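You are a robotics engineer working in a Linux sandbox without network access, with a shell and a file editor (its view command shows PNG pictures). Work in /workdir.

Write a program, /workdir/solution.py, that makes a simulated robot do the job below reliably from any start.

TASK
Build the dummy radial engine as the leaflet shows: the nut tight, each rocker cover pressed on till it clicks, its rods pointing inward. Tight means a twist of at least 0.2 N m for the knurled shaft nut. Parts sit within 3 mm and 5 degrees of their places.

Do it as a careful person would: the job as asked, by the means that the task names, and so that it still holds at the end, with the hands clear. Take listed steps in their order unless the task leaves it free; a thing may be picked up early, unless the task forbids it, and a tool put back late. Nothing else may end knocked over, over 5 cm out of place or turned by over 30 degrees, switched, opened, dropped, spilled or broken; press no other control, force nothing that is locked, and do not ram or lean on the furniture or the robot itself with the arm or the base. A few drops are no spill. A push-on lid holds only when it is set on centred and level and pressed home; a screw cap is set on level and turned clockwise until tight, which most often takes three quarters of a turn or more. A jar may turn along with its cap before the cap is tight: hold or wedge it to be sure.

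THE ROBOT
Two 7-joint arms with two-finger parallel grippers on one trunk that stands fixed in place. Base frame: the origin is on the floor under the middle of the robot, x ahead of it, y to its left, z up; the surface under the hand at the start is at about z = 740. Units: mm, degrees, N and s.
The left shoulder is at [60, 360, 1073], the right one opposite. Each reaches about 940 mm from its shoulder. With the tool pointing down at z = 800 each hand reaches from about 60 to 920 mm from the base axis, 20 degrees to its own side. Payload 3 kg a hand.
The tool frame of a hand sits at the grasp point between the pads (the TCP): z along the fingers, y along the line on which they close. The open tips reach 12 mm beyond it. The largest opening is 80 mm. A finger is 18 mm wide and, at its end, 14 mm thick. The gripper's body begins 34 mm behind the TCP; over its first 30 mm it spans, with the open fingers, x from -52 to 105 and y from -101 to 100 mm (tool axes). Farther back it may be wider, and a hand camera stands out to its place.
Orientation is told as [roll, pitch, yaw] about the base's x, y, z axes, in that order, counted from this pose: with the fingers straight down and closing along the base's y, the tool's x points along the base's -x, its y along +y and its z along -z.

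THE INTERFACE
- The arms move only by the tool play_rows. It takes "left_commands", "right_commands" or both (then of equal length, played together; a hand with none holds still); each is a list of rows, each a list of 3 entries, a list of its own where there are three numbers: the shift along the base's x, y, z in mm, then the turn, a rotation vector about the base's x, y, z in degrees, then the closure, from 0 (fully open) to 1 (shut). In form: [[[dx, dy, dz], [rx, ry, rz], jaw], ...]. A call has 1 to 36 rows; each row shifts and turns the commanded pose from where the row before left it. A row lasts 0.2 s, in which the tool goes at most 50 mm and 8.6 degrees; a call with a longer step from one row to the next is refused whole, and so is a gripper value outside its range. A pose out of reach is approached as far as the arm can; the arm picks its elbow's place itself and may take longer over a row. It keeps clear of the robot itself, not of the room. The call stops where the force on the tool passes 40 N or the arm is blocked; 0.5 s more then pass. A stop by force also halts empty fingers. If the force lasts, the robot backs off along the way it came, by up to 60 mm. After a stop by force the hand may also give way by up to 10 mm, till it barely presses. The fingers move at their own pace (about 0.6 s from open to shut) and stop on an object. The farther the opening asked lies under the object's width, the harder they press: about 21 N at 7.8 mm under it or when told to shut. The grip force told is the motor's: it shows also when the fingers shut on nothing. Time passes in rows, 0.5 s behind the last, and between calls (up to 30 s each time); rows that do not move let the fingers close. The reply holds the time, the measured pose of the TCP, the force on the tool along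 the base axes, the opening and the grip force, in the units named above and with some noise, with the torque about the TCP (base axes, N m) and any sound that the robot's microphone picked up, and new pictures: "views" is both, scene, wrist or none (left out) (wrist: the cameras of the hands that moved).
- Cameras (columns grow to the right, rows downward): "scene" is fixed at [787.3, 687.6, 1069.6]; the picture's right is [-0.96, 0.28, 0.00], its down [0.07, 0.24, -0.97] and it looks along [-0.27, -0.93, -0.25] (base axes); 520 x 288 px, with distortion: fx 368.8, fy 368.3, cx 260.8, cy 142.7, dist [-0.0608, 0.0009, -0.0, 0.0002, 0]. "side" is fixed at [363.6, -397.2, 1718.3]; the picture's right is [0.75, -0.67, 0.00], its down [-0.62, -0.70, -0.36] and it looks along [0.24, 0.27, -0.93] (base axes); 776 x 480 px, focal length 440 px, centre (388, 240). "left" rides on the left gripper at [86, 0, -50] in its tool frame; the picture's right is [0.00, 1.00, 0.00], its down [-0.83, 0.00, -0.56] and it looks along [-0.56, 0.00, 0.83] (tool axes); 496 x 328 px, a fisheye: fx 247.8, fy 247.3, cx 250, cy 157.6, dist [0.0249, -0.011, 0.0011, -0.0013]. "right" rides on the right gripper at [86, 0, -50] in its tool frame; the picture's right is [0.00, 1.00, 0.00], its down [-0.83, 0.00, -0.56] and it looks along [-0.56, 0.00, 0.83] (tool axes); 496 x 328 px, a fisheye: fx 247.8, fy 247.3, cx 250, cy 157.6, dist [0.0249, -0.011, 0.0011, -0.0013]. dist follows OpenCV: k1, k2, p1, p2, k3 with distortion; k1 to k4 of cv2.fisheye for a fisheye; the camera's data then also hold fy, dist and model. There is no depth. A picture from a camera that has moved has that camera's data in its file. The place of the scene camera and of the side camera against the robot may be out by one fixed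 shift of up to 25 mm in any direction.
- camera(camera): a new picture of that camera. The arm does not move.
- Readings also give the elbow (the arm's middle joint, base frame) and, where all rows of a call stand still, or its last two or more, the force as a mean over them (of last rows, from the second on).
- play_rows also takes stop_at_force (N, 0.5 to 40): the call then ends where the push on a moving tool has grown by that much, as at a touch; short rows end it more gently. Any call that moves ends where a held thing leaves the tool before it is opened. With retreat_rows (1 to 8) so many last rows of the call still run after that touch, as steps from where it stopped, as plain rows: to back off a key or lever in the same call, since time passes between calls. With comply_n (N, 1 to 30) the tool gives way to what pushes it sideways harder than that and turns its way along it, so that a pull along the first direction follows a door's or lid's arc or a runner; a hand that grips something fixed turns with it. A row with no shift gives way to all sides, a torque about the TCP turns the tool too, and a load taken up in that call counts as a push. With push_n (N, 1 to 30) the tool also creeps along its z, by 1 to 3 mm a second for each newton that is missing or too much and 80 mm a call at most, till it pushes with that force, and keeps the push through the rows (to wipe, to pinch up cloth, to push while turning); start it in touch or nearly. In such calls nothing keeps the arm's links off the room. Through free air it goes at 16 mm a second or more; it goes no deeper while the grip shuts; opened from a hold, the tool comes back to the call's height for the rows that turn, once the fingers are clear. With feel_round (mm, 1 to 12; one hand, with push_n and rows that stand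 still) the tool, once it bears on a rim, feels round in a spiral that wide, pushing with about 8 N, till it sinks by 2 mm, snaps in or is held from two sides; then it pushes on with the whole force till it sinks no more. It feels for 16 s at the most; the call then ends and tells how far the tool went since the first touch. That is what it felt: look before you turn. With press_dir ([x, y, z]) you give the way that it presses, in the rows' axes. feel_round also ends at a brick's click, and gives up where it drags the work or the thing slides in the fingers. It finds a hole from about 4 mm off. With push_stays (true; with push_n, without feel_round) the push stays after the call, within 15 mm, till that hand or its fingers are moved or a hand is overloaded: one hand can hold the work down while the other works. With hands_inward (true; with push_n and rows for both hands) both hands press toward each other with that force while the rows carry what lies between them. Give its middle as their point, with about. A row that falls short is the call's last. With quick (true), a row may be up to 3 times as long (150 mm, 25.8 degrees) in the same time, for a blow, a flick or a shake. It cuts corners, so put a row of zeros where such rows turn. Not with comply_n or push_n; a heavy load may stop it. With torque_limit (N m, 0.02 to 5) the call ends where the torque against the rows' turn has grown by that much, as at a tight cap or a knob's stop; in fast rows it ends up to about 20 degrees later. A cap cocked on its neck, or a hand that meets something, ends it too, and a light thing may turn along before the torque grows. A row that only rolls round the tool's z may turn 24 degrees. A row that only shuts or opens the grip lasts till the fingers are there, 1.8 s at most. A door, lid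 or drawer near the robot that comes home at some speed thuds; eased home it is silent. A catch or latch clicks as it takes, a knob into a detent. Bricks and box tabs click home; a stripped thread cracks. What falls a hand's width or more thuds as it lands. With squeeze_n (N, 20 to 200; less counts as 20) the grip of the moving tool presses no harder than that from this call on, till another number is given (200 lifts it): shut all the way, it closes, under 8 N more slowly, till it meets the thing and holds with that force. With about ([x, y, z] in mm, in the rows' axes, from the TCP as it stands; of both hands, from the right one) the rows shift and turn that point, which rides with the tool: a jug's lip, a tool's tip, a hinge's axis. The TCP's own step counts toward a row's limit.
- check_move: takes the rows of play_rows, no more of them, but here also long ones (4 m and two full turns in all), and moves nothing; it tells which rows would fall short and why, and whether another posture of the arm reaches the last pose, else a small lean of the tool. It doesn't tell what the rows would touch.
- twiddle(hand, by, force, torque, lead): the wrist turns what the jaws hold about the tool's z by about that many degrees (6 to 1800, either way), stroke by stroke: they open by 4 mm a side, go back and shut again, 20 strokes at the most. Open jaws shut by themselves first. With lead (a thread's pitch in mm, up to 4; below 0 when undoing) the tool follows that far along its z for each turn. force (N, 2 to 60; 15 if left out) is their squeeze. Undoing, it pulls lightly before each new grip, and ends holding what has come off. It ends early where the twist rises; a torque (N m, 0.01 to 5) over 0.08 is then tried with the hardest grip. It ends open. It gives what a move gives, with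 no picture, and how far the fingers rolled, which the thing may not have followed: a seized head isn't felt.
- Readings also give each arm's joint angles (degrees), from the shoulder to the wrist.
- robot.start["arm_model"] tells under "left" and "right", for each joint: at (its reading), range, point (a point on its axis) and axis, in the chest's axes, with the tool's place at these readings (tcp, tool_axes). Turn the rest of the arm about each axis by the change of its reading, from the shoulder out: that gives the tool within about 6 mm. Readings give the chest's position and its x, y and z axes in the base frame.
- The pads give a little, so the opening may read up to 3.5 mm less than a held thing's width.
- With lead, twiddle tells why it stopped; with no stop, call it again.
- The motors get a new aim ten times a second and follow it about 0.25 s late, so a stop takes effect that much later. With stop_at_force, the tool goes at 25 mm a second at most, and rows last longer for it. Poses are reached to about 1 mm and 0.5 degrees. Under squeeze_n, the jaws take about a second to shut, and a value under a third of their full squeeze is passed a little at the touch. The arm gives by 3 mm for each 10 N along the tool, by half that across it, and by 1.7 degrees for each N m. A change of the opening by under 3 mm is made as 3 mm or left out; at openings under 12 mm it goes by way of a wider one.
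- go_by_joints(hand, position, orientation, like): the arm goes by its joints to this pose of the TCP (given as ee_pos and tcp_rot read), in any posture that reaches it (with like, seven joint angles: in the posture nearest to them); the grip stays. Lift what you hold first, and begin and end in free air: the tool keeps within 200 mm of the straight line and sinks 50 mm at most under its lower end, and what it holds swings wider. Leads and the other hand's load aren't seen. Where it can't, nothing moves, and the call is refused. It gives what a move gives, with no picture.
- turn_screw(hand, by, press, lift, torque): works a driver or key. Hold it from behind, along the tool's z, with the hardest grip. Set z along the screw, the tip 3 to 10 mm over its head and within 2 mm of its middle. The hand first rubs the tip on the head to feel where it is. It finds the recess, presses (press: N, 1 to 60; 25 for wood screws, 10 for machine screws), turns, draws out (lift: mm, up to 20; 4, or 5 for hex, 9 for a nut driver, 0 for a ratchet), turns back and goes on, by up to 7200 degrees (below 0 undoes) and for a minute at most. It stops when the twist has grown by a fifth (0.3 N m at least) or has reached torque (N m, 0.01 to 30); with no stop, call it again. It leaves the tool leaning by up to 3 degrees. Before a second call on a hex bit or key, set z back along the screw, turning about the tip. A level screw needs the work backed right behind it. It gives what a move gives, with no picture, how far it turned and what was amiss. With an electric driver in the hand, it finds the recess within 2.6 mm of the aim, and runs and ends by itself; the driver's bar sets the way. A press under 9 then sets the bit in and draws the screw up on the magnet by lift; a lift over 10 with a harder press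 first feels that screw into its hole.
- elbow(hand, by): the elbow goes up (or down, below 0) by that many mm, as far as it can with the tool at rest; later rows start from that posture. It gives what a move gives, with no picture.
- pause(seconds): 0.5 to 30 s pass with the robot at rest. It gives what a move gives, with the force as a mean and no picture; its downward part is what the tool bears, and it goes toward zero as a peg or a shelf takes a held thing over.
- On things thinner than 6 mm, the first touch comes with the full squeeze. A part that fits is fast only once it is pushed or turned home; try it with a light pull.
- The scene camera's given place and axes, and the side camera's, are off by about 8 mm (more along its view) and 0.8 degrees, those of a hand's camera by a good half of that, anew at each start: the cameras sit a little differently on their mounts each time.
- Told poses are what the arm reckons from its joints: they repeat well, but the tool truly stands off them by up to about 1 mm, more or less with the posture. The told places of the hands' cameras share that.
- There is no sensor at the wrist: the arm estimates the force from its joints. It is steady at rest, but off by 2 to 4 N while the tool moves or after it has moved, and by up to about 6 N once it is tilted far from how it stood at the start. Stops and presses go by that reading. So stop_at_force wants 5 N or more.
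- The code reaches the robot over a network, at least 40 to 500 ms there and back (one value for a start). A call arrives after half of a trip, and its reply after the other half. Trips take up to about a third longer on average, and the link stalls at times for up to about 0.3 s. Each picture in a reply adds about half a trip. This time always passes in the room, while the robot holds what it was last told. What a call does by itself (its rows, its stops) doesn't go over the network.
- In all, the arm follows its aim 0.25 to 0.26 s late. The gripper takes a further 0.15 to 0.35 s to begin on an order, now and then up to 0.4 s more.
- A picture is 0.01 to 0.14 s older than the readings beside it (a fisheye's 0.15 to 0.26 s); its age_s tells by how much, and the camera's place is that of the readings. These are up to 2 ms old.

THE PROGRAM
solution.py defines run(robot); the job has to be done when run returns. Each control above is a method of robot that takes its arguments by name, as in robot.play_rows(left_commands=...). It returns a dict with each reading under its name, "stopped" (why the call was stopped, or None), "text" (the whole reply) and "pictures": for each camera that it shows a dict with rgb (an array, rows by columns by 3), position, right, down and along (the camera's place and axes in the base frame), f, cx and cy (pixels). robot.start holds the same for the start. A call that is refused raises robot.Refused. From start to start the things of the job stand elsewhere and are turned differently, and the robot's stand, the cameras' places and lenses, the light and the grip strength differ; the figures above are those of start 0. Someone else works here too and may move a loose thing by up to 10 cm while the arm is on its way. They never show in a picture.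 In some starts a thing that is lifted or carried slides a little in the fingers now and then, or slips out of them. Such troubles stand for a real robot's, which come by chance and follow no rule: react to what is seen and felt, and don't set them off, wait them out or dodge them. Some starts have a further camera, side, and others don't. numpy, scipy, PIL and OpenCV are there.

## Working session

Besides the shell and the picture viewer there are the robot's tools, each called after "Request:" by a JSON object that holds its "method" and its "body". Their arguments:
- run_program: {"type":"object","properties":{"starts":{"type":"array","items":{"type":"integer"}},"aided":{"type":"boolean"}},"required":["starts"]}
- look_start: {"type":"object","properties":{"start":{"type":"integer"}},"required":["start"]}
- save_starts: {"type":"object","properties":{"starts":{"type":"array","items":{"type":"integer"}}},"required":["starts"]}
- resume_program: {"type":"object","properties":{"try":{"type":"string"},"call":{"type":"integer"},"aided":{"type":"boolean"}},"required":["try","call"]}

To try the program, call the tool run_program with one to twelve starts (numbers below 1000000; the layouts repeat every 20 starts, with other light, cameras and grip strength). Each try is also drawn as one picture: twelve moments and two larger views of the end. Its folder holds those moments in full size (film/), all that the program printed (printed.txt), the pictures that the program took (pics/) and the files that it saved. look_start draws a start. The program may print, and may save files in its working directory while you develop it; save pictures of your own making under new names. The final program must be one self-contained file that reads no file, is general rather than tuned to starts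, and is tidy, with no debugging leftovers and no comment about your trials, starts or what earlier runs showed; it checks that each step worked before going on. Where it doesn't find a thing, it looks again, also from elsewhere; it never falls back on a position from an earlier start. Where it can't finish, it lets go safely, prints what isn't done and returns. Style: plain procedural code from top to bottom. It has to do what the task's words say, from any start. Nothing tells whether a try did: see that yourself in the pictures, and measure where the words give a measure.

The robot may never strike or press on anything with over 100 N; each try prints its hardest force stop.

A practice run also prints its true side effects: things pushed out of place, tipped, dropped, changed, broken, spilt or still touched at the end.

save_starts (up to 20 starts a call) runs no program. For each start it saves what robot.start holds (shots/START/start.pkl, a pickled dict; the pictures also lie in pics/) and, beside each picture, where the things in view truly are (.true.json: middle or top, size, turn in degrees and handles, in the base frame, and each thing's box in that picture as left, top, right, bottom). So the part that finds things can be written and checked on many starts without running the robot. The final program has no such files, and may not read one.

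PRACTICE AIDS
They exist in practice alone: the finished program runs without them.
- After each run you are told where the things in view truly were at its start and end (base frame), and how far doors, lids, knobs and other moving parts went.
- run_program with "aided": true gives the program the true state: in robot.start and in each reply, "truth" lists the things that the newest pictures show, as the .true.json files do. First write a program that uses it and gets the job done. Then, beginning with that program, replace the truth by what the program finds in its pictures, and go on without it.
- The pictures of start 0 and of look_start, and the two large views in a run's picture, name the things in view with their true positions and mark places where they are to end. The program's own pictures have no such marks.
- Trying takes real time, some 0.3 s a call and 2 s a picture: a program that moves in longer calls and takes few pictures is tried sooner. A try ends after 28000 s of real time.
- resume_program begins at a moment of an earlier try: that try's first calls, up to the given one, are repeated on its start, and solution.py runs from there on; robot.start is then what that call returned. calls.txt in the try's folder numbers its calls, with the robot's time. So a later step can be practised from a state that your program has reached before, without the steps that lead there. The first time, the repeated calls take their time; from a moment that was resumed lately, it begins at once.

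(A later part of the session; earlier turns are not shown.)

```bash
cd /workdir && export OMP_NUM_THREADS=1 OPENBLAS_NUM_THREADS=1; python3 /tmp/t5.py 2>&1 | grep ^030 | cut -c1-150; for d in runs/030_*; do echo $d snaps $(grep -c "snap" $d/log.txt); done; awk '/nut took/{f=1} f' runs/030_start147/log.txt | grep -E "PLAN|snap|SEATED|ENTER|STOP" | cut -c1-200
```

```text
runs/030_start140 snaps 7
runs/030_start141 snaps 7
runs/030_start145 snaps 7
runs/030_start146 snaps 7
runs/030_start147 snaps 7
runs/030_start148 snaps 7
runs/030_start149 snaps 7
runs/030_start150 snaps 7
PLAN rocker cover right hold 0 cost 0 w 30/44 tilt 0 from [ 422.59 -400.11  740.  ] 5 seat 2
#420 874.2 r14 [572.8, -75.8, 797.7] [0.2, 0.0, -138.6] op 29.2 32.2 F [-1.2, -1.8, 7.4] T 0.0   heard: snap
ENTER rocker cover True height -0.2 err [ 0.13 -0.84 -0.33]
   SEATED rocker cover [ 0.03 -0.28 -0.17 -0.01 -0.08  0.73]
PLAN rocker cover right hold 0 cost 0 w 30/44 tilt 0 from [ 412.61 -340.63  740.  ] 3 seat 1
#434 904.0 r14 [593.0, -148.0, 797.7] [0.0, 0.3, 170.8] op 29.2 32.0 F [-0.9, 0.5, 5.4] T -0.08   heard: snap
ENTER rocker cover True height -0.3 err [-0.07  0.02 -0.26]
   SEATED rocker cover [-0.47  0.29 -0.22  0.07 -0.04 -0.24]
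PLAN rocker cover right hold 2 cost 2 w 30/44 tilt 0 from [ 383.77 -292.55  740.  ] -27 seat 3
#447 936.8 r12 [502.7, -48.1, 803.7] [0.1, 11.7, -86.7] op 29.2 31.2 F [0.8, -0.2, 1.5] T 0.09  STOP stopped in row 12 (right hand): the force on the tool changed by as much as was asked; the commande
ENTER rocker cover False height 2.7 err [ 1.13 -0.44 -0.39]
ENTER rocker cover True height 2.0 err [0.37 0.1  0.1 ]
   SEATED rocker cover [-1.17 -0.18 -0.17  0.03  0.    0.18]
PLAN rocker cover right hold 0 cost 0 w 30/44 tilt 0 from [ 585.68 -321.64  740.  ] -3 seat 0
#465 982.4 r11 [549.6, -209.4, 801.0] [-0.2, -0.1, 118.6] op 29.2 31.5 F [0.4, 0.6, 0.3] T 0.06  STOP stopped in row 11 (right hand): the force on the tool changed by as much as was asked; the command
ENTER rocker cover True height 0.7 err [0.33 0.69 0.26]
#467 987.6 r3 [549.7, -209.3, 797.1] [-0.1, 0.1, 119.2] op 29.2 32.5 F [-9.1, -0.5, 23.7] T 0.15   heard: snap
   SEATED rocker cover [-0.51  0.31 -0.58  0.08  0.03  0.19]
PLAN rocker cover right hold 3 cost 4 w 30/44 tilt 0 from [ 464.11 -452.31  740.  ] 26 seat -3
#481 1015.0 r12 [435.5, -82.2, 799.3] [0.2, 14.9, 144.6] op 29.5 32.4 F [0.4, 0.2, 7.5] T -0.13   heard: snap
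ENTER rocker cover True height -0.5 err [ 0.08  0.53 -0.08]
   SEATED rocker cover [ 0.23 -0.41 -0.42 -0.02 -0.03  0.37]
PLAN rocker cover right hold 3 cost 4 w 30/44 tilt 0 from [ 582.56 -405.03  740.  ] 38 seat -1
ENTER rocker cover True height 1.1 err [ 0.51 -0.1   0.11]
#495 1044.4 r3 [474.0, -215.4, 801.5] [0.1, 15.6, -111.1] op 29.2 31.9 F [-6.5, 0.3, 28.1] T 0.0   heard: snap
   SEATED rocker cover [ 0.7   0.17 -0.52 -0.08 -0.09  1.54]
PLAN rocker cover right hold 6 cost 6 w 16/30 tilt 0 from [ 502.86 -280.55  740.  ] 10 seat -2
#510 1080.4 r14 [423.6, -157.0, 800.5] [0.0, 0.2, -73.9] op 15.5 31.8 F [1.7, -1.8, 7.2] T -0.07   heard: snap
ENTER rocker cover True height -0.6 err [ 0.7  -0.17 -0.35]
   SEATED rocker cover [-0.29 -0.28 -0.73 -0.09 -0.05  0.19]
```

```bash
cd /workdir; grep -n snap runs/030_start147/log.txt | cut -c1-300; echo; grep -n "^#44[0-9]\|^#45[0-9]\|^#46[0-5]" runs/030_start147/log.txt | cut -c1-400
```

```text
611:#420 874.2 r14 [572.8, -75.8, 797.7] [0.2, 0.0, -138.6] op 29.2 32.2 F [-1.2, -1.8, 7.4] T 0.0   heard: snap
637:#434 904.0 r14 [593.0, -148.0, 797.7] [0.0, 0.3, 170.8] op 29.2 32.0 F [-0.9, 0.5, 5.4] T -0.08   heard: snap
662:#447 936.8 r12 [502.7, -48.1, 803.7] [0.1, 11.7, -86.7] op 29.2 31.2 F [0.8, -0.2, 1.5] T 0.09  STOP stopped in row 12 (right hand): the force on the tool changed by as much as was asked; the commanded pose now lies on the row's line, as far along as the tool got heard: snap
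700:#467 987.6 r3 [549.7, -209.3, 797.1] [-0.1, 0.1, 119.2] op 29.2 32.5 F [-9.1, -0.5, 23.7] T 0.15   heard: snap
725:#481 1015.0 r12 [435.5, -82.2, 799.3] [0.2, 14.9, 144.6] op 29.5 32.4 F [0.4, 0.2, 7.5] T -0.13   heard: snap
752:#495 1044.4 r3 [474.0, -215.4, 801.5] [0.1, 15.6, -111.1] op 29.2 31.9 F [-6.5, 0.3, 28.1] T 0.0   heard: snap
778:#510 1080.4 r14 [423.6, -157.0, 800.5] [0.0, 0.2, -73.9] op 15.5 31.8 F [1.7, -1.8, 7.2] T -0.07   heard: snap

650:#440 916.0 r1 [383.7, -292.2, 800.6] [-0.1, 12.3, 153.4] op 44.3 0.1 F [1.0, 0.0, 1.3] T 0.14  
651:#441 919.1 r12 [383.0, -292.6, 755.4] [-0.1, 12.2, 153.5] op 44.3 0.0 F [0.7, -0.2, 1.7] T -0.01  
652:#442 921.1 r2 [382.9, -292.7, 755.5] [-0.1, 12.2, 153.4] op 29.2 31.7 F [0.5, -0.3, 1.6] T -0.01  
654:#443 923.7 r6 [420.1, -292.9, 874.5] [0.1, 12.0, 153.7] op 29.2 32.7 F [-0.5, 0.5, 0.9] T 0.02  
655:#444 929.5 rJ [502.2, -48.5, 874.7] [0.1, 11.8, -86.2] op 29.2 31.5 F [1.3, 0.5, 0.6] T -0.04   [42, 16, -8, 132, 26, 28, 98]
656:#445 931.0 r4 [502.2, -48.5, 874.7] [0.1, 11.8, -86.7] op 29.2 32.2 F [2.1, 0.7, 0.3] T -0.05 PIC 
661:#446 933.5 r3 [502.3, -47.9, 833.2] [0.1, 11.8, -86.7] op 29.2 32.2 F [0.1, 0.4, 0.9] T 0.05  
662:#447 936.8 r12 [502.7, -48.1, 803.7] [0.1, 11.7, -86.7] op 29.2 31.2 F [0.8, -0.2, 1.5] T 0.09  STOP stopped in row 12 (right hand): the force on the tool changed by as much as was asked; the commanded pose now lies on the row's line, as far along as the tool got heard: snap
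663:#448 940.6 r16 [503.1, -47.8, 803.7] [0.1, 12.0, -87.3] op 29.2 31.4 F [-1.5, -0.5, 10.4] T 0.11  
664:#449 944.0 r14 [503.2, -48.3, 803.7] [0.2, 12.1, -87.2] op 29.2 31.9 F [0.8, 0.3, 11.5] T -0.15  
666:#450 945.5 r4 [502.0, -47.5, 829.7] [-0.1, 12.2, -87.1] op 29.2 31.3 F [0.1, 0.3, -0.8] T -0.01 PIC  heard: pop
671:#451 947.7 r2 [502.0, -47.5, 829.7] [-0.1, 12.2, -87.1] op 29.2 31.1 F [0.1, 0.5, -0.9] T -0.02  
672:#452 950.6 r11 [502.7, -48.5, 804.6] [0.0, 12.3, -87.0] op 29.2 31.8 F [-2.8, -0.1, 11.6] T 0.0  
674:#453 952.5 r2 [502.7, -48.8, 804.8] [-0.2, 12.2, -87.1] op 44.3 0.1 F [-0.2, 0.5, 1.1] T -0.03  
675:#454 954.2 r5 [502.3, -48.3, 849.6] [-0.3, 12.7, -87.2] op 44.3 0.0 F [0.5, 1.0, -1.7] T -0.02 PIC 
681:#455 956.2 r3 [501.6, -48.8, 914.8] [-0.3, 12.7, -87.2] op 44.3 0.1 F [0.4, 0.7, -0.7] T 0.06  
682:#456 963.5 rJ [586.2, -321.9, 914.8] [-0.1, -0.1, 177.4] op 44.3 0.1 F [0.5, 2.3, -0.4] T 0.06   [2, 10, 2, 132, 0, 39, -173]
683:#457 965.5 r6 [585.8, -321.2, 829.1] [-0.1, -0.1, 177.4] op 44.3 0.0 F [1.7, 0.4, 0.0] T 0.13 PIC 
685:#458 966.6 r1 [585.5, -321.4, 799.2] [-0.1, -0.1, 177.3] op 44.3 0.2 F [-0.7, -0.1, 0.2] T 0.17  
686:#459 969.8 r12 [585.8, -321.3, 753.8] [-0.1, -0.1, 177.4] op 44.3 0.0 F [0.1, -0.3, 0.7] T 0.1  
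687:#460 971.2 r2 [585.9, -321.3, 753.7] [-0.1, -0.1, 177.4] op 29.2 31.8 F [0.3, -0.3, 0.6] T 0.11  
689:#461 973.0 r4 [586.1, -321.0, 824.8] [-0.1, -0.1, 177.4] op 29.2 32.2 F [0.1, 0.5, 0.2] T -0.12  
690:#462 975.6 rJ [550.1, -209.0, 824.6] [0.2, -0.2, 119.6] op 29.2 31.9 F [1.2, -0.7, 0.5] T -0.03   [13, 20, 4, 134, -3, 26, -100]
691:#463 977.0 r4 [550.2, -209.1, 824.7] [0.2, -0.2, 119.1] op 29.2 32.0 F [1.2, -0.4, 0.1] T 0.0 PIC 
696:#464 979.2 r2 [549.6, -210.2, 824.6] [0.2, -0.2, 119.1] op 29.2 32.3 F [1.3, 0.6, -0.5] T 0.03  
697:#465 982.4 r11 [549.6, -209.4, 801.0] [-0.2, -0.1, 118.6] op 29.2 31.5 F [0.4, 0.6, 0.3] T 0.06  STOP stopped in row 11 (right hand): the force on the tool changed by as much as was asked; the commanded pose now lies on the row's line, as far along as the tool got
```

```bash
cd /workdir; cat src/e.py
```

```text
# Handling the parts

def pick(job, plan):
    """Closes the fingers on the part. Returns False, with its new place noted, where it no longer lies as planned."""
    arm, item, way, part = plan.arm, plan.item, plan.way, plan.item.part
    standing, goal = tilt_of(plan.start) < 0.1, plan.start @ way.grasp
    travel(job, arm, goal)
    arm.jaw = 1 - way.opening / 80
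    job.failed_grasps.append(goal)
    place, quality = fit_lying(look(arm, raised(goal, 75)), part, plan.start,
                               (10, 10, 0, 0, 0, 180) if standing else (3, 3, 0, 0, 0, 4))
    if quality < part.sure - 0.2 * (not standing):
        raise Mishap(f"a {part.name} is not where it was")
    item.place, goal = place, place @ way.grasp
    if abs(between(plan.start, place)[5]) > 8 or clearance(job, obstacles(job, item), goal, way.opening) < 1:
        return False
    job.loose.remove(item)
    if not (move(arm, raised(goal, 45)) and move(arm, goal, pace=4, stop_at_force=10)):
        raise Mishap(f"the hand met something on its way to a {part.name}")
    set_opening(arm, 0)
    if not (8 if part is COVER or plan.seat is None else way.width - 4.5) < arm.opening < way.width + 4:
        set_opening(arm, way.opening)
        raise Mishap(f"the fingers did not close well on a {part.name}")
    job.failed_grasps.pop()
    arm.load = Record(part=part, way=way, held=inv(way.grasp), opening=arm.opening)
    return True


def let_go(arm):
    opening, arm.load = arm.load.way.opening, None
    set_opening(arm, opening)


def lay_down(job, arm):
    """Puts the load on a free place of the mat, as nearly upright as its hold allows."""
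    part, held, goal = arm.load.part, arm.load.held, free_place(job, arm)
    travel(job, arm, goal)
    move(arm, at_height(goal, arm.aim[2, 3]), raised(goal, min(20, arm.aim[2, 3] - goal[2, 3])))
    move(arm, goal, pace=4, stop_at_force=8)
    let_go(arm)
    place = goal @ held
    if tilt_of(place) < 8:
        job.loose.append(Record(part=part, place=pose(*place[:2, 3], TABLE, yaw_of(place))))
    elif not seek(job, part, np.r_[apply(place, part.middle)[:2], TABLE + 12]):
        raise Mishap(f"a {part.name} is not where it was tipped")


def see_load(arm, view):
    """Measures how the part lies in the fingers, and leaves it out of later fits in the view."""
    load = arm.load
    start = view.tool @ load.held
    axes = [1, 0, 2, 4, 3, 5] if abs(load.held[0, 0]) < 0.7 else range(6)
    place, quality = fit(view, load.part, start, np.take((2.5, 1.5, 1, 0, 0, 0), axes), np.take((1, 1, 0.5, 0.3, 0.5, 0.5), axes))
    slid, better = fit(view, load.part, start, np.take((5, 2, 8, 0, 18, 0), axes), np.take((1.5, 1, 4, 1, 6, 1), axes))
    if better > quality + 0.08 or (apart(start, place) > 2.5 and better > quality - 0.03):
        place, quality = slid, better
    load.held = inv(view.tool) @ place
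    if quality < load.part.sure - 0.1:
        raise Mishap(f"the {load.part.name} does not lie well in the fingers")
    blank_out(view, apply(place, load.part.cloud), view.free)


def enter(arm, part, goal):
    """Lowers the part onto its pegs, stud, boss or shaft, circling a little if it rests on them."""
    deep, turns = raised(goal, part.entry - 7), np.radians(np.arange(0, 361, 30))
    move(arm, at_height(goal, arm.aim[2, 3]), raised(goal, min(part.entry + 28, arm.aim[2, 3] - goal[2, 3])), pace=25)
    move(arm, deep, pace=3, stop_at_force=20)
    if arm.tool[2, 3] - goal[2, 3] > part.entry + 12:
        raise Mishap(f"something is in the way of the {part.name}")
    for radius in (1.2, 2.2, None):
        if arm.tool[2, 3] - goal[2, 3] < (2.2 if part.keyed else part.entry - 2):
            return True
        if radius and arm.tool[2, 3] - goal[2, 3] < part.entry + 2.5:
            move(arm, *[pose(radius * np.cos(a), radius * np.sin(a)) @ deep @ pose(yaw=radius * np.sin(2 * a) * part.keyed)
                        for a in turns], deep, pace=2.5)
    return False


def insert(job, arm, seat):
    """Brings the load to its seat and lets go of it there. Returns the seat's pose, or None if it won't go on."""
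    load, part, clicks = arm.load, arm.load.part, arm.clicks
    travel(job, arm, job.plate @ seat @ inv(load.held))
    hover = raised(job.plate @ seat @ inv(load.held), part.entry + 18)
    hover = at_height(hover, max(hover[2, 3], arm.aim[2, 3]))
    for _ in range(3):
        view = look(arm, hover)
        see_load(arm, view)
        place = see_seat(job, view, part, seat)
        goal = place @ inv(load.held)
        rest = release_pose(part, raised(goal, -1))
        if tilt_of(load.held @ load.way.grasp) > 12 or clearance(job, obstacles(job), release_pose(part, goal), load.way.opening) < 0.5:
            break
        if enter(arm, part, goal):
            if part is COVER and arm.clicks == clicks:
                move(arm, raised(goal, -22 / STIFFNESS), pace=3)
                move(arm, raised(goal, -1))
            elif rest[2, 3] < arm.aim[2, 3] - 1:
                move(arm, rest, stop_at_force=10)
            let_go(arm)
            return place
        hover = raised(goal, part.entry + 25)
    return None


def press_cover(arm, place):
    """Presses the cover with the shut fingertips till it clicks, and tells whether it did."""
    clicks = arm.clicks
    top = pose(*place[:2, 3], TABLE + COVER.seats[0][2, 3] + 24, yaw_of(place) + 90 * round(between(place, arm.aim)[5] / 90))
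    arm.jaw = 1.0
    move(arm, at_height(top, arm.aim[2, 3]), settle=3)
    move(arm, raised(top, 10))
    move(arm, raised(top, -18 / STIFFNESS), pace=3)
    for _ in range(2):
        if arm.clicks == clicks and arm.push < 28:
            move(arm, raised(arm.aim, max(arm.push - 32, -15) / (1.5 * STIFFNESS)), pace=3)
    move(arm, raised(top, 30))
    return arm.clicks > clicks


def drag(job, plan):
    """Draws a part that the fingers can't get round a little way toward the open."""
    arm, item = plan.arm, plan.item
    travel(job, arm, plan.start)
    arm.jaw = 1.0
    job.failed_grasps.append(plan.start)
    job.loose.remove(item)
    if move(arm, at_height(plan.start, arm.aim[2, 3]), settle=2) and move(arm, raised(plan.start, 25)):
        move(arm, plan.start, pace=3, stop_at_force=6)
        level = max(arm.tool[2, 3] - 3.5, plan.start[2, 3] - 1)
        move(arm, at_height(plan.start, level), at_height(plan.end, level), pace=3)
    if not seek(job, item.part, centre_of(item) + between(plan.start, plan.end)[:3]):
        raise Mishap(f"a {item.part.name} is not where it was drawn to")


def plan_step(job, part):
    """The next thing to move: what has fallen over or on the engine, else a part of this kind, else what is in its way."""
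    items = ([item for item in job.loose if on_engine(job, item) or tilt_of(item.place) > 8]
             or [item for item in job.loose if item.part is part])
    neighbours = [other for other in job.loose if other not in items
                  and any(np.linalg.norm(centre_of(other) - centre_of(item)) < 70 for item in items)]
    plan = (plan_mounting(job, part, items) or plan_fetching(job, items) or plan_fetching(job, neighbours)
            or plan_dragging(job, items))
    if not plan:
        for item in items:  # what seems to stand right beside it may be its own shadow
            job.clutter = job.clutter[np.linalg.norm(job.clutter[:, :2] - centre_of(item)[:2], axis=1) > 60]
        raise Mishap(f"no {part.name} can be taken")
    return plan


def mount_one(job, part):
    """Takes one step toward one more part of this kind on the engine."""
    plan = plan_step(job, part)
    if plan.way is None:
        drag(job, plan)
        return
    if not pick(job, plan):
        return
    arm, clicks = plan.arm, plan.arm.clicks
    seat = None if plan.seat is None else insert(job, arm, plan.seat)
    if seat is None:
        lay_down(job, arm)
        return
    view = look(arm, raised(arm.tool, 45))
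    seen = see_seated(view, part, seat)
    if seen is None:
        seen = see_seated(view, part, see_seat(job, view, part, plan.seat))
    if seen is not None:
        set_mounted(job, job.mounted + [(part, plan.seat)])
        if part is COVER and arm.clicks == clicks and not press_cover(arm, seen):
            job.unpressed = True
    elif not seek(job, part, apply(seat, part.core.mean(0))):
        raise Mishap(f"the {part.name} is not on its seat")


def press_all_covers(job):
    """Goes over every cover once more, since one of them may not have clicked."""
    for seat in COVER.seats:
        ways = ways_to_seat(job, COVER, seat)
        if not ways:
            raise RuntimeError("a rocker cover is out of reach")
        _, arm, way, _ = cheapest(ways)
        view = look_past_load(job, arm, raised(job.plate @ seat @ way.grasp, 60))
        press_cover(arm, see_seat(job, view, COVER, seat))
    job.unpressed = False


def stroke(arm, middle, start, jaw, step, limit=np.inf):
    """Takes a new grip at the yaw start and turns clockwise, at the end in steps and only till the twist passes limit.

    Returns the twist after each step, and whether the fingers skidded over the knurl, which pries them apart.
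    """
    way = [middle @ pose(yaw=yaw) for yaw in np.linspace(-70, start, 3)]
    arm.jaw = 0.45
    play(arm, still(arm, 1) + rows_through(arm, way[1:], 35, 23))
    arm.jaw = jaw
    play(arm, still(arm, 2) + rows_through(arm, way[1::-1], 35, 23))
    twists, openings = [], [arm.opening]
    for yaw in range(-70 - step, -111, -step):
        move(arm, middle @ pose(yaw=yaw))
        twists.append(arm.twist)
        openings.append(arm.opening)
        if len(twists) > 2 and np.mean(twists[-3:]) > limit:
            break
    if min(openings) < 23.5:
        raise Mishap("the nut is not between the fingers")
    return twists, (openings - np.minimum.accumulate(openings)).max() > 0.25


def run_nut_down(arm, middle):
    """Turns the nut home and returns the twist that it took.

    Long, quick strokes with a grip too light to turn the engine go on till the fingers have skidded in three of them;
    short, slow ones with the hardest grip follow till two of them measure it tight.
    """
    set_opening(arm, 0)
    light = 1.0 if arm.grip < 30 else 1 - 22 / 80
    slack, skids, peaks = stroke(arm, middle, -70, 0.45, 4)[0], [], []
    while sum(skids) < 3:
        if len(skids) == 20:
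            raise Mishap("the nut does not come tight")
        twists, skidded = stroke(arm, middle, 110, light, 8)
        skids.append(skidded)
        slack += [] if skidded else twists
    while sum(peak > TIGHT for peak in peaks) < 2 and len(peaks) < 6:
        twists = stroke(arm, middle, -70, 1.0, 2, np.mean(slack) + 2 * TIGHT)[0]
        peaks.append(np.convolve(twists, np.ones(3) / 3, "valid").max() - np.mean(slack))
    return max(peaks)


def tighten_nut(job):
    """Tightens the nut with the hand whose wrist has the most room to turn, and looks whether it has run down."""
    grip, options = TABLE + SHAFT_TOP + 0.5, []
    for arm in job.arms:
        for yaw in range(-180, 180, 10):
            angles = posture(job, arm, pose(*job.plate[:2, 3], grip, yaw))
            if angles is not None:
                options.append((abs(angles[6] - arm.limits[:, 6].mean()) + 10 * arm.parked, arm, yaw))
    if not options:
        raise RuntimeError("the nut is out of reach")
    _, arm, yaw = cheapest(options)
    view = look_past_load(job, arm, pose(*job.plate[:2, 3], grip + 45, yaw))
    middle = pose(*see_seat(job, view, NUT, NUT.seats[0])[:2, 3], grip, yaw)
    if not (move(arm, raised(middle, 25)) and move(arm, middle, stop_at_force=10)):
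        raise Mishap("the hand met something on its way to the nut")
    try:
        twist = run_nut_down(arm, middle)
    finally:
        set_opening(arm, 80)
    view, down = look(arm, raised(arm.aim, 45)), pose(z=NUT_DOWN)
    set_mounted(job, [(part, down if part is NUT else seat) for part, seat in job.mounted])
    job.plate = fit(view, job.engine, job.plate, (7, 7, 0, 0, 0, SLOT / 2))[0]  # it may have turned along
    seen = see_seated(view, NUT, see_seat(job, view, NUT, down))
    if seen is None or seen[2, 3] > TABLE + NUT_DOWN + 1:
        raise Mishap("the nut has not run down")
    print(f"The nut took a twist of {twist:.2f} N m.")
    job.tight = twist >= TIGHT
```

```bash
cd /workdir; sed -n 655,682p runs/030_start147/log.txt | cut -c1-260; grep -n "clicks" src/*.py; grep -l "pop" runs/*/log.txt | head -30; grep -h -o "heard: .*" runs/*/log.txt | sort | uniq -c
```

```text
#444 929.5 rJ [502.2, -48.5, 874.7] [0.1, 11.8, -86.2] op 29.2 31.5 F [1.3, 0.5, 0.6] T -0.04   [42, 16, -8, 132, 26, 28, 98]
#445 931.0 r4 [502.2, -48.5, 874.7] [0.1, 11.8, -86.7] op 29.2 32.2 F [2.1, 0.7, 0.3] T -0.05 PIC 
   fit rocker cover q 0.81 [-0.01 -0.11 -1.14 -0.01 -0.06  0.67] at [502.27 -47.32 857.95] 93.9
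   fit rocker cover q 0.80 [-0.61 -0.07 -1.9  -0.05 -0.53  0.67] at [502.27 -47.92 857.19] 93.9
   fit engine q 0.70 [-1.41  0.8   0.61  0.06  0.27  0.11] at [ 507.46 -132.81  740.61] -60.8
   fit cylinder q 0.68 [-0.46  0.12  0.   -0.   -0.    0.32] at [502.08 -46.53 760.  ] 93.8
#446 933.5 r3 [502.3, -47.9, 833.2] [0.1, 11.8, -86.7] op 29.2 32.2 F [0.1, 0.4, 0.9] T 0.05  
#447 936.8 r12 [502.7, -48.1, 803.7] [0.1, 11.7, -86.7] op 29.2 31.2 F [0.8, -0.2, 1.5] T 0.09  STOP stopped in row 12 (right hand): the force on the tool changed by as much as was asked; the commanded pose now lies on the row's line, as far along as the tool 
#448 940.6 r16 [503.1, -47.8, 803.7] [0.1, 12.0, -87.3] op 29.2 31.4 F [-1.5, -0.5, 10.4] T 0.11  
#449 944.0 r14 [503.2, -48.3, 803.7] [0.2, 12.1, -87.2] op 29.2 31.9 F [0.8, 0.3, 11.5] T -0.15  
ENTER rocker cover False height 2.7 err [ 1.13 -0.44 -0.39]
#450 945.5 r4 [502.0, -47.5, 829.7] [-0.1, 12.2, -87.1] op 29.2 31.3 F [0.1, 0.3, -0.8] T -0.01 PIC  heard: pop
   fit rocker cover q 0.76 [ 0.38  0.09 -1.51  0.05 -0.04 -0.01] at [501.9  -45.82 811.45] 93.6
   fit rocker cover q 0.83 [-0.46  0.17 -2.41  0.13  0.3  -0.  ] at [501.88 -46.66 810.54] 93.6
   fit engine q 0.64 [0.24 0.25 0.64 0.12 0.16 0.05] at [ 507.8  -132.89  740.64] -60.7
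   fit cylinder q 0.59 [-0.8   0.15  0.    0.    0.    0.01] at [502.3  -46.94 760.  ] 93.6
#451 947.7 r2 [502.0, -47.5, 829.7] [-0.1, 12.2, -87.1] op 29.2 31.1 F [0.1, 0.5, -0.9] T -0.02  
#452 950.6 r11 [502.7, -48.5, 804.6] [0.0, 12.3, -87.0] op 29.2 31.8 F [-2.8, -0.1, 11.6] T 0.0  
ENTER rocker cover True height 2.0 err [0.37 0.1  0.1 ]
#453 952.5 r2 [502.7, -48.8, 804.8] [-0.2, 12.2, -87.1] op 44.3 0.1 F [-0.2, 0.5, 1.1] T -0.03  
#454 954.2 r5 [502.3, -48.3, 849.6] [-0.3, 12.7, -87.2] op 44.3 0.0 F [0.5, 1.0, -1.7] T -0.02 PIC 
   fit rocker cover q 0.91 [-1.17 -0.18 -0.17  0.03  0.    0.18] at [502.54 -48.17 784.12] 93.7
   fit rocker cover q 0.91 [-1.4  -0.19 -4.39 -0.18  0.57  0.24] at [502.56 -48.41 783.9 ] 93.8
   SEATED rocker cover [-1.17 -0.18 -0.17  0.03  0.    0.18]
MOUNTED 14
PLAN rocker cover right hold 0 cost 0 w 30/44 tilt 0 from [ 585.68 -321.64  740.  ] -3 seat 0
#455 956.2 r3 [501.6, -48.8, 914.8] [-0.3, 12.7, -87.2] op 44.3 0.1 F [0.4, 0.7, -0.7] T 0.06  
#456 963.5 rJ [586.2, -321.9, 914.8] [-0.1, -0.1, 177.4] op 44.3 0.1 F [0.5, 2.3, -0.4] T 0.06   [2, 10, 2, 132, 0, 39, -173]
src/b.py:36:                 limits=np.transpose(joints["range"]), mount=np.eye(4), jaw=0.0, clicks=0, load=None, parked=False,
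src/b.py:49:    arm.clicks += "snap" in reply["text"]
src/e.py:81:    load, part, clicks = arm.load, arm.load.part, arm.clicks
src/e.py:94:            if part is COVER and arm.clicks == clicks:
src/e.py:106:    """Presses the cover with the shut fingertips till it clicks, and tells whether it did."""
src/e.py:107:    clicks = arm.clicks
src/e.py:114:        if arm.clicks == clicks and arm.push < 28:
src/e.py:117:    return arm.clicks > clicks
src/e.py:158:    arm, clicks = plan.arm, plan.arm.clicks
src/e.py:169:        if part is COVER and arm.clicks == clicks and not press_cover(arm, seen):
runs/023_start101/log.txt
runs/023_start104/log.txt
runs/030_start147/log.txt
      2 heard: pop
      1 heard: pop [32, 19, -2, 136, 1, 25, 15]
    291 heard: snap
      2 heard: snap', 'stops so far: 1, the hardest at 40 N']
     21 heard: thud
      1 heard: thud [-7, 4, 1, 153, -6, 11, -169]
      1 heard: thud [17, 49, -2, 67, 0, 64, -159]
      1 heard: thud [2, -61, 0, 156, 0, 85, 2]
      1 heard: thud [40, 23, 0, 110, 0, 46, 8]
      1 heard: thud [42, 20, 0, 116, 0, 44, -93]
      1 heard: thud, thud
      1 heard: thud, thud [2, -61, 0, 156, 0, 85, 2]
```

```bash
cd /workdir; cat src/b.py; cat src/f.py
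```

```text
# Keeping clear

def obstacles(job, besides=None):
    """Points on everything that is known to stand on the bench."""
    things = [(item.part, item.place) for item in job.loose if item is not besides]
    things += [] if job.plate is None else [(job.engine, job.plate)]
    return np.vstack([job.leaflet, job.clutter] + [apply(place, thing.cloud) for thing, place in things])


def corners_of(boxes):
    return np.array([box(*bounds) for bounds in boxes])


def gap(points, tool, boxes):
    """The least distance between these points and these boxes, which ride with the hand."""
    near = apply(inv(tool), points[np.abs(points - apply(tool, (0, 0, 100)))[:, :2].max(1) < 180])[:, None]
    return np.linalg.norm(np.maximum(np.maximum(boxes[:, ::2] - near, near - boxes[:, 1::2]), 0), axis=-1).min(initial=50)


def clearance(job, points, tool, opening):
    """The least gap between the hand and these points, the wall and the table."""
    boxes = hand_boxes(opening)
    corners = apply(tool, corners_of(boxes))
    return min(gap(points, tool, boxes), corners[..., 1].min() - job.wall, corners[2:, :, 2].min() - TABLE)


# Moving an arm

def make_arm(robot, hand):
    joints = robot.start["arm_model"][hand]
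    chest = pose(*robot.start["chest position"])
    tool = pose(*joints["tcp"])
    tool[:3, :3] = np.transpose(joints["tool_axes"]) * [-1, 1, -1]
    arm = Record(robot=robot, hand=hand, side=1 if hand == "left" else -1, rest=np.array(joints["at"]),
                 pivots=apply(chest, joints["point"]), axes=np.array(joints["axis"]), rest_tool=chest @ tool,
                 limits=np.transpose(joints["range"]), mount=np.eye(4), jaw=0.0, clicks=0, load=None, parked=False,
                 barred=[])
    take_readings(arm, robot.start)
    arm.aim = arm.tool
    return arm


def take_readings(arm, reply):
    roll, pitch, yaw = reply[arm.hand + "_tcp_rot"]
    arm.tool = pose(*reply[arm.hand + "_ee_pos"], yaw, pitch, roll)
    arm.angles = np.array(reply[arm.hand + "_joint angles"])
    arm.opening, arm.grip = reply[arm.hand + "_opening"], reply[arm.hand + "_grasp_force"]
    arm.push, arm.twist = reply[arm.hand + "_force"][2], reply[arm.hand + "_wrist_torque"][2]
    arm.clicks += "snap" in reply["text"]
    arm.stopped, arm.picture = reply["stopped"], (reply.get("pictures") or {}).get(arm.hand)
    if arm.stopped:
        arm.aim = arm.tool


def forward(arm, angles):
    """The hand's pose at these joint angles, and a point on each joint's axis with that axis."""
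    link, pivots, axes = np.eye(4), [], []
    for pivot, axis, turn in zip(arm.pivots, arm.axes, angles - arm.rest):
        pivots.append(apply(link, pivot))
        axes.append(link[:3, :3] @ axis)
        joint = nudge([0, 0, 0, *axis * turn])
        joint[:3, 3] = pivot - joint[:3, :3] @ pivot
        link = link @ joint
    return link @ arm.rest_tool, np.array(pivots), np.array(axes)


def solve(arm, goal, guess):
    """The joint angles for this pose near the guessed ones, with the third joint left as it is; or None."""
    angles, free = np.array(guess, float), [0, 1, 3, 4, 5, 6]
    for _ in range(14):
        tool, pivots, axes = forward(arm, angles)
        error = between(tool, goal)
        if np.abs(error).max() < 0.5:
            return angles
        rates = np.hstack([np.radians(np.cross(axes, tool[:3, 3] - pivots)), axes])[free].T
        step = np.linalg.lstsq(rates, error, rcond=None)[0]
        angles[free] += step * min(1, 35 / np.abs(step).max())
    return None


def comfortable(job, arm, angles):
    """Whether this posture keeps off the joints' limits, the wall, the bench and the other arm's parking place."""
    if angles is None or (np.minimum(angles - arm.limits[0], arm.limits[1] - angles) < [10, 10, 10, 5, 10, 10, 10]).any():
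        return False
    _, pivots, axes = forward(arm, angles)
    elbow_reach = 111 * abs(axes[3, 1]) + 60 * np.sqrt(1 - min(axes[3, 1] ** 2, 1))
    limb = np.linspace(pivots[3], pivots[5:], 6).reshape(-1, 3)
    other = np.add(PARKING[-arm.side], np.linspace(0, (0, 0, 280), 6))
    return (angles[3] > 40 and min(pivots[3, 1] - elbow_reach, pivots[5, 1] - 60) > job.wall + 10
            and pivots[5, 2] > TABLE + 160 and np.linalg.norm(limb[:, None] - other, axis=-1).min() > 200)


def staging(job, goal, height=CRUISE, off_wall=140):
    """The pose above goal, at least this high and this far from the wall, at which a swing begins or ends."""
    x, y, z = goal[:3, 3]
    if z < CRUISE:
        x = min(max(x, 420), job.leaflet_foot - 25)
    return pose(x, max(y, job.wall + off_wall), max(z, height)) @ pose(*-goal[:3, 3]) @ goal


def posture(job, arm, goal):
    """Joint angles at the staging pose from which the arm gets to goal without flipping its wrist, or None."""
    stage, reach = staging(job, goal), goal[:2, 3] - arm.pivots[0, :2]
    if np.hypot(*reach) > 850 or any(alike(stage, barred, 15) for barred in arm.barred):
        return None
    heading = -arm.side * np.degrees(np.arctan2(reach[1], reach[0]))
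    wrist = (heading + arm.side * np.degrees(np.arctan2(-goal[0, 1], goal[1, 1])) + 225) % 360 - 225
    for swing in (0, 25, -25, 50, -50):
        angles = solve(arm, goal, [heading - swing, 20, swing, 125, 0, 35, wrist])
        if angles is None and np.hypot(*reach) > 600:
            return None
        staged = solve(arm, stage, angles) if comfortable(job, arm, angles) else None
        if comfortable(job, arm, staged) and (abs(staged[4] - angles[4]) < 50
                                              or abs(staged[5] * np.sin(np.radians(staged[4]))) < 4):
            return staged
    return None


def rows_through(arm, goals, pace, turn_pace=8.0):
    rows = []
    for goal in goals:
        step = between(arm.aim, goal)
        count = int(max(np.linalg.norm(step[:3]) / pace, np.linalg.norm(step[3:]) / turn_pace)) + 1
        rows += [[(step[:3] / count).tolist(), (step[3:] / count).tolist(), arm.jaw]] * count
        arm.aim = goal
    return rows


def play(arm, rows, views="none", **options):
    take_readings(arm, arm.robot.play_rows(**{arm.hand + "_commands": rows}, views=views, **options))
    if arm.load and arm.opening < arm.load.opening - 8:
        part, arm.load = arm.load.part, None
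        raise Mishap(f"the {part.name} slipped out of the fingers")


def still(arm, count):
    return [[[0, 0, 0], [0, 0, 0], arm.jaw]] * count


def move(arm, *goals, pace=35.0, settle=0, **options):
    """Goes through these poses in straight lines at pace mm a row; tells whether it got there without a stop."""
    arm.parked = False
    play(arm, rows_through(arm, goals, pace) + still(arm, settle), **options)
    return not arm.stopped


def set_opening(arm, opening, **options):
    arm.jaw = 1 - opening / 80
    play(arm, still(arm, 2), **options)


def look(arm, goal):
    """Goes to goal and takes a picture at rest."""
    if not move(arm, goal, settle=3, views="wrist"):
        raise Mishap(f"the {arm.hand} arm was stopped on its way")
    if apart(arm.tool, goal) > 2:
        arm.aim = arm.tool
    return make_view(arm.picture, arm.hand, arm.tool, arm.opening, arm.mount)


def go_by_joints(arm, goal, angles):
    """Tells whether the arm found a way to this pose and posture."""
    try:
        reply = arm.robot.go_by_joints(hand=arm.hand, position=goal[:3, 3].tolist(), like=angles.tolist(),
                                       orientation=Rotation.from_matrix(goal[:3, :3]).as_euler("xyz", True).tolist())
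    except arm.robot.Refused:
        return False
    arm.aim, arm.parked = goal, False
    take_readings(arm, reply)
    if arm.stopped:
        play(arm, still(arm, 1))
        raise Mishap(f"the {arm.hand} arm was stopped on its way")
    return True


def swing_ends(job, arm, goal, angles):
    """The lowest staging poses between which the hand swings clear; a load is carried low, so as not to fall far."""
    points, boxes = obstacles(job), hand_boxes(80)
    if arm.load:
        load = apply(arm.load.held, arm.load.part.cloud)
        boxes = np.vstack([hand_boxes(arm.opening), np.c_[load.min(0), load.max(0)].ravel()])
    for off_wall, height in lattice((140, 200, 260), np.arange(TABLE + 65 if arm.load else CRUISE, CRUISE + 61, 10)):
        start, stage = staging(job, arm.aim, height, off_wall), staging(job, goal, height, off_wall)
        first, last = solve(arm, start, arm.angles), solve(arm, stage, angles)
        if first is None or not comfortable(job, arm, last):
            continue
        swing = np.array([forward(arm, posed)[0] for posed in np.linspace(first, last, 40)])
        _, side, low = np.min([apply(tool, corners_of(boxes)).min((0, 1)) for tool in swing], axis=0)
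        level = [np.linspace(above, at_height(end, above[2, 3]), 5) for end, above in ((arm.aim, start), (goal, stage))]
        if (side > job.wall + 12 and low > TABLE + 42
                and all(gap(points, tool, boxes) > 12 for tool in np.vstack([swing] + level))):
            return start, stage
    return staging(job, arm.aim, CRUISE + 60, 200), staging(job, goal, CRUISE + 60, 200)


def swing_to(job, arm, goal):
    """Takes the hand up and by its joints to a staging pose of goal, if need be by way of higher, upright poses."""
    angles = posture(job, arm, goal)
    if angles is None:
        raise Mishap(f"the {arm.hand} arm does not reach a place")
    start, stage = swing_ends(job, arm, goal, angles)
    if apart(arm.aim, start) > 1 and not move(arm, at_height(arm.aim, start[2, 3]), start):
        raise Mishap(f"the {arm.hand} arm was stopped on its way up")
    if not go_by_joints(arm, stage, angles):
        for end, like in ((start, arm.angles), (stage, angles)):
            go_by_joints(arm, pose(*end[:2, 3], max(end[2, 3], CRUISE) + 50, yaw_of(end)), like)
        if not go_by_joints(arm, stage, angles):
            arm.barred.append(staging(job, goal))
            raise Mishap(f"the {arm.hand} arm found no way")


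def park(job, arm):
    if not arm.parked:
        swing_to(job, arm, pose(*PARKING[arm.side]))
        arm.parked = True


def travel(job, arm, goal):
    """Clears the other arm out of the way and brings this one above goal."""
    for other in job.arms:
        if other is not arm:
            park(job, other)
    swing_to(job, arm, goal)
# The job

def get_bearings(job):
    """Finds the room and the engine, measures the cameras' places on it, and with these finds the parts and the room."""
    wide = [look_past_load(job, arm, pose(430, arm.side * 250, TABLE + 280, pitch=15)) for arm in job.arms]
    job.mat = find_mat(overhead(wide))
    job.wall = find_wall(overhead(wide), job.mat)
    views = survey_views(job)
    read_room(job, wide + views)
    locate_engine(job, views)
    for arm in job.arms:
        calibrate(job, arm)
    for view in wide + views:
        view.camera = view.told @ job.arms[HANDS.index(view.hand)].mount
    job.loose = find_parts(views, [part for part in KIT for _ in part.seats], job.plate)
    read_room(job, wide + views)
    job.ready = True
    for part in KIT:
        hunt(job, part, views, [])


def look_over(job):
    """Finds the engine and the loose parts anew, with the hands emptied."""
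    views = survey_views(job)
    locate_engine(job, views)
    doubtful = locate_parts(job, views)
    for arm in job.arms:
        if arm.load:
            lay_down(job, arm)
    if any(missing(job, part) for part in KIT):
        views += inspect_seats(job, next_part(job))
    for part in KIT:
        hunt(job, part, views, [centre_of(item) for item in doubtful if item.part is part])


def build(job):
    for part in KIT:
        for _ in range(3 * len(part.seats) + 5):
            if open_seats(job, part):
                mount_one(job, part)
        if open_seats(job, part):
            raise Mishap(f"a {part.name} would not go on")
        if part is NUT and not job.tight:
            tighten_nut(job)
    if job.unpressed:
        press_all_covers(job)


def work(job):
    """Builds on, with a fresh look after each mishap, till the job is done or several in a row bring no progress."""
    farthest = setbacks = 0
    while setbacks < MOST_SETBACKS:
        try:
            if job.ready:
                look_over(job)
            else:
                get_bearings(job)
            build(job)
            return
        except Mishap as mishap:
            print("Looking again:", mishap)
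            setbacks = 1 if len(job.mounted) > farthest else setbacks + 1
            farthest = max(farthest, len(job.mounted))
    raise RuntimeError("too much went wrong")


def withdraw(job):
    """Puts down what a hand still holds and takes both hands clear."""
    for arm in sorted(job.arms, key=lambda arm: arm.parked):
        try:
            if arm.load:
                lay_down(job, arm)
        except (Mishap, RuntimeError) as trouble:
            print("While putting a part down:", trouble)
        try:
            park(job, arm)
        except (Mishap, RuntimeError) as trouble:
            print("While taking a hand clear:", trouble)


def run(robot):
    job = Record(arms=[make_arm(robot, hand) for hand in HANDS], mat=None, plate=None, wall=-1000.0, leaflet_foot=1000.0,
                 leaflet=np.zeros((0, 3)), clutter=np.zeros((0, 3)), loose=[], failed_grasps=[], surveys=0, ready=False,
                 tight=False, unpressed=False)
    set_mounted(job, [])
    try:
        work(job)
    except (RuntimeError, robot.Refused) as trouble:
        print("Stopping:", trouble)
    withdraw(job)
    undone = [f"{len(open_seats(job, part))} x {part.name} not mounted" for part in KIT if open_seats(job, part)]
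    undone += ["the nut is not tight"] * (not job.tight) + ["a rocker cover may not have clicked"] * job.unpressed
    print("Not done: " + "; ".join(undone) if undone else "The engine is built.")
```

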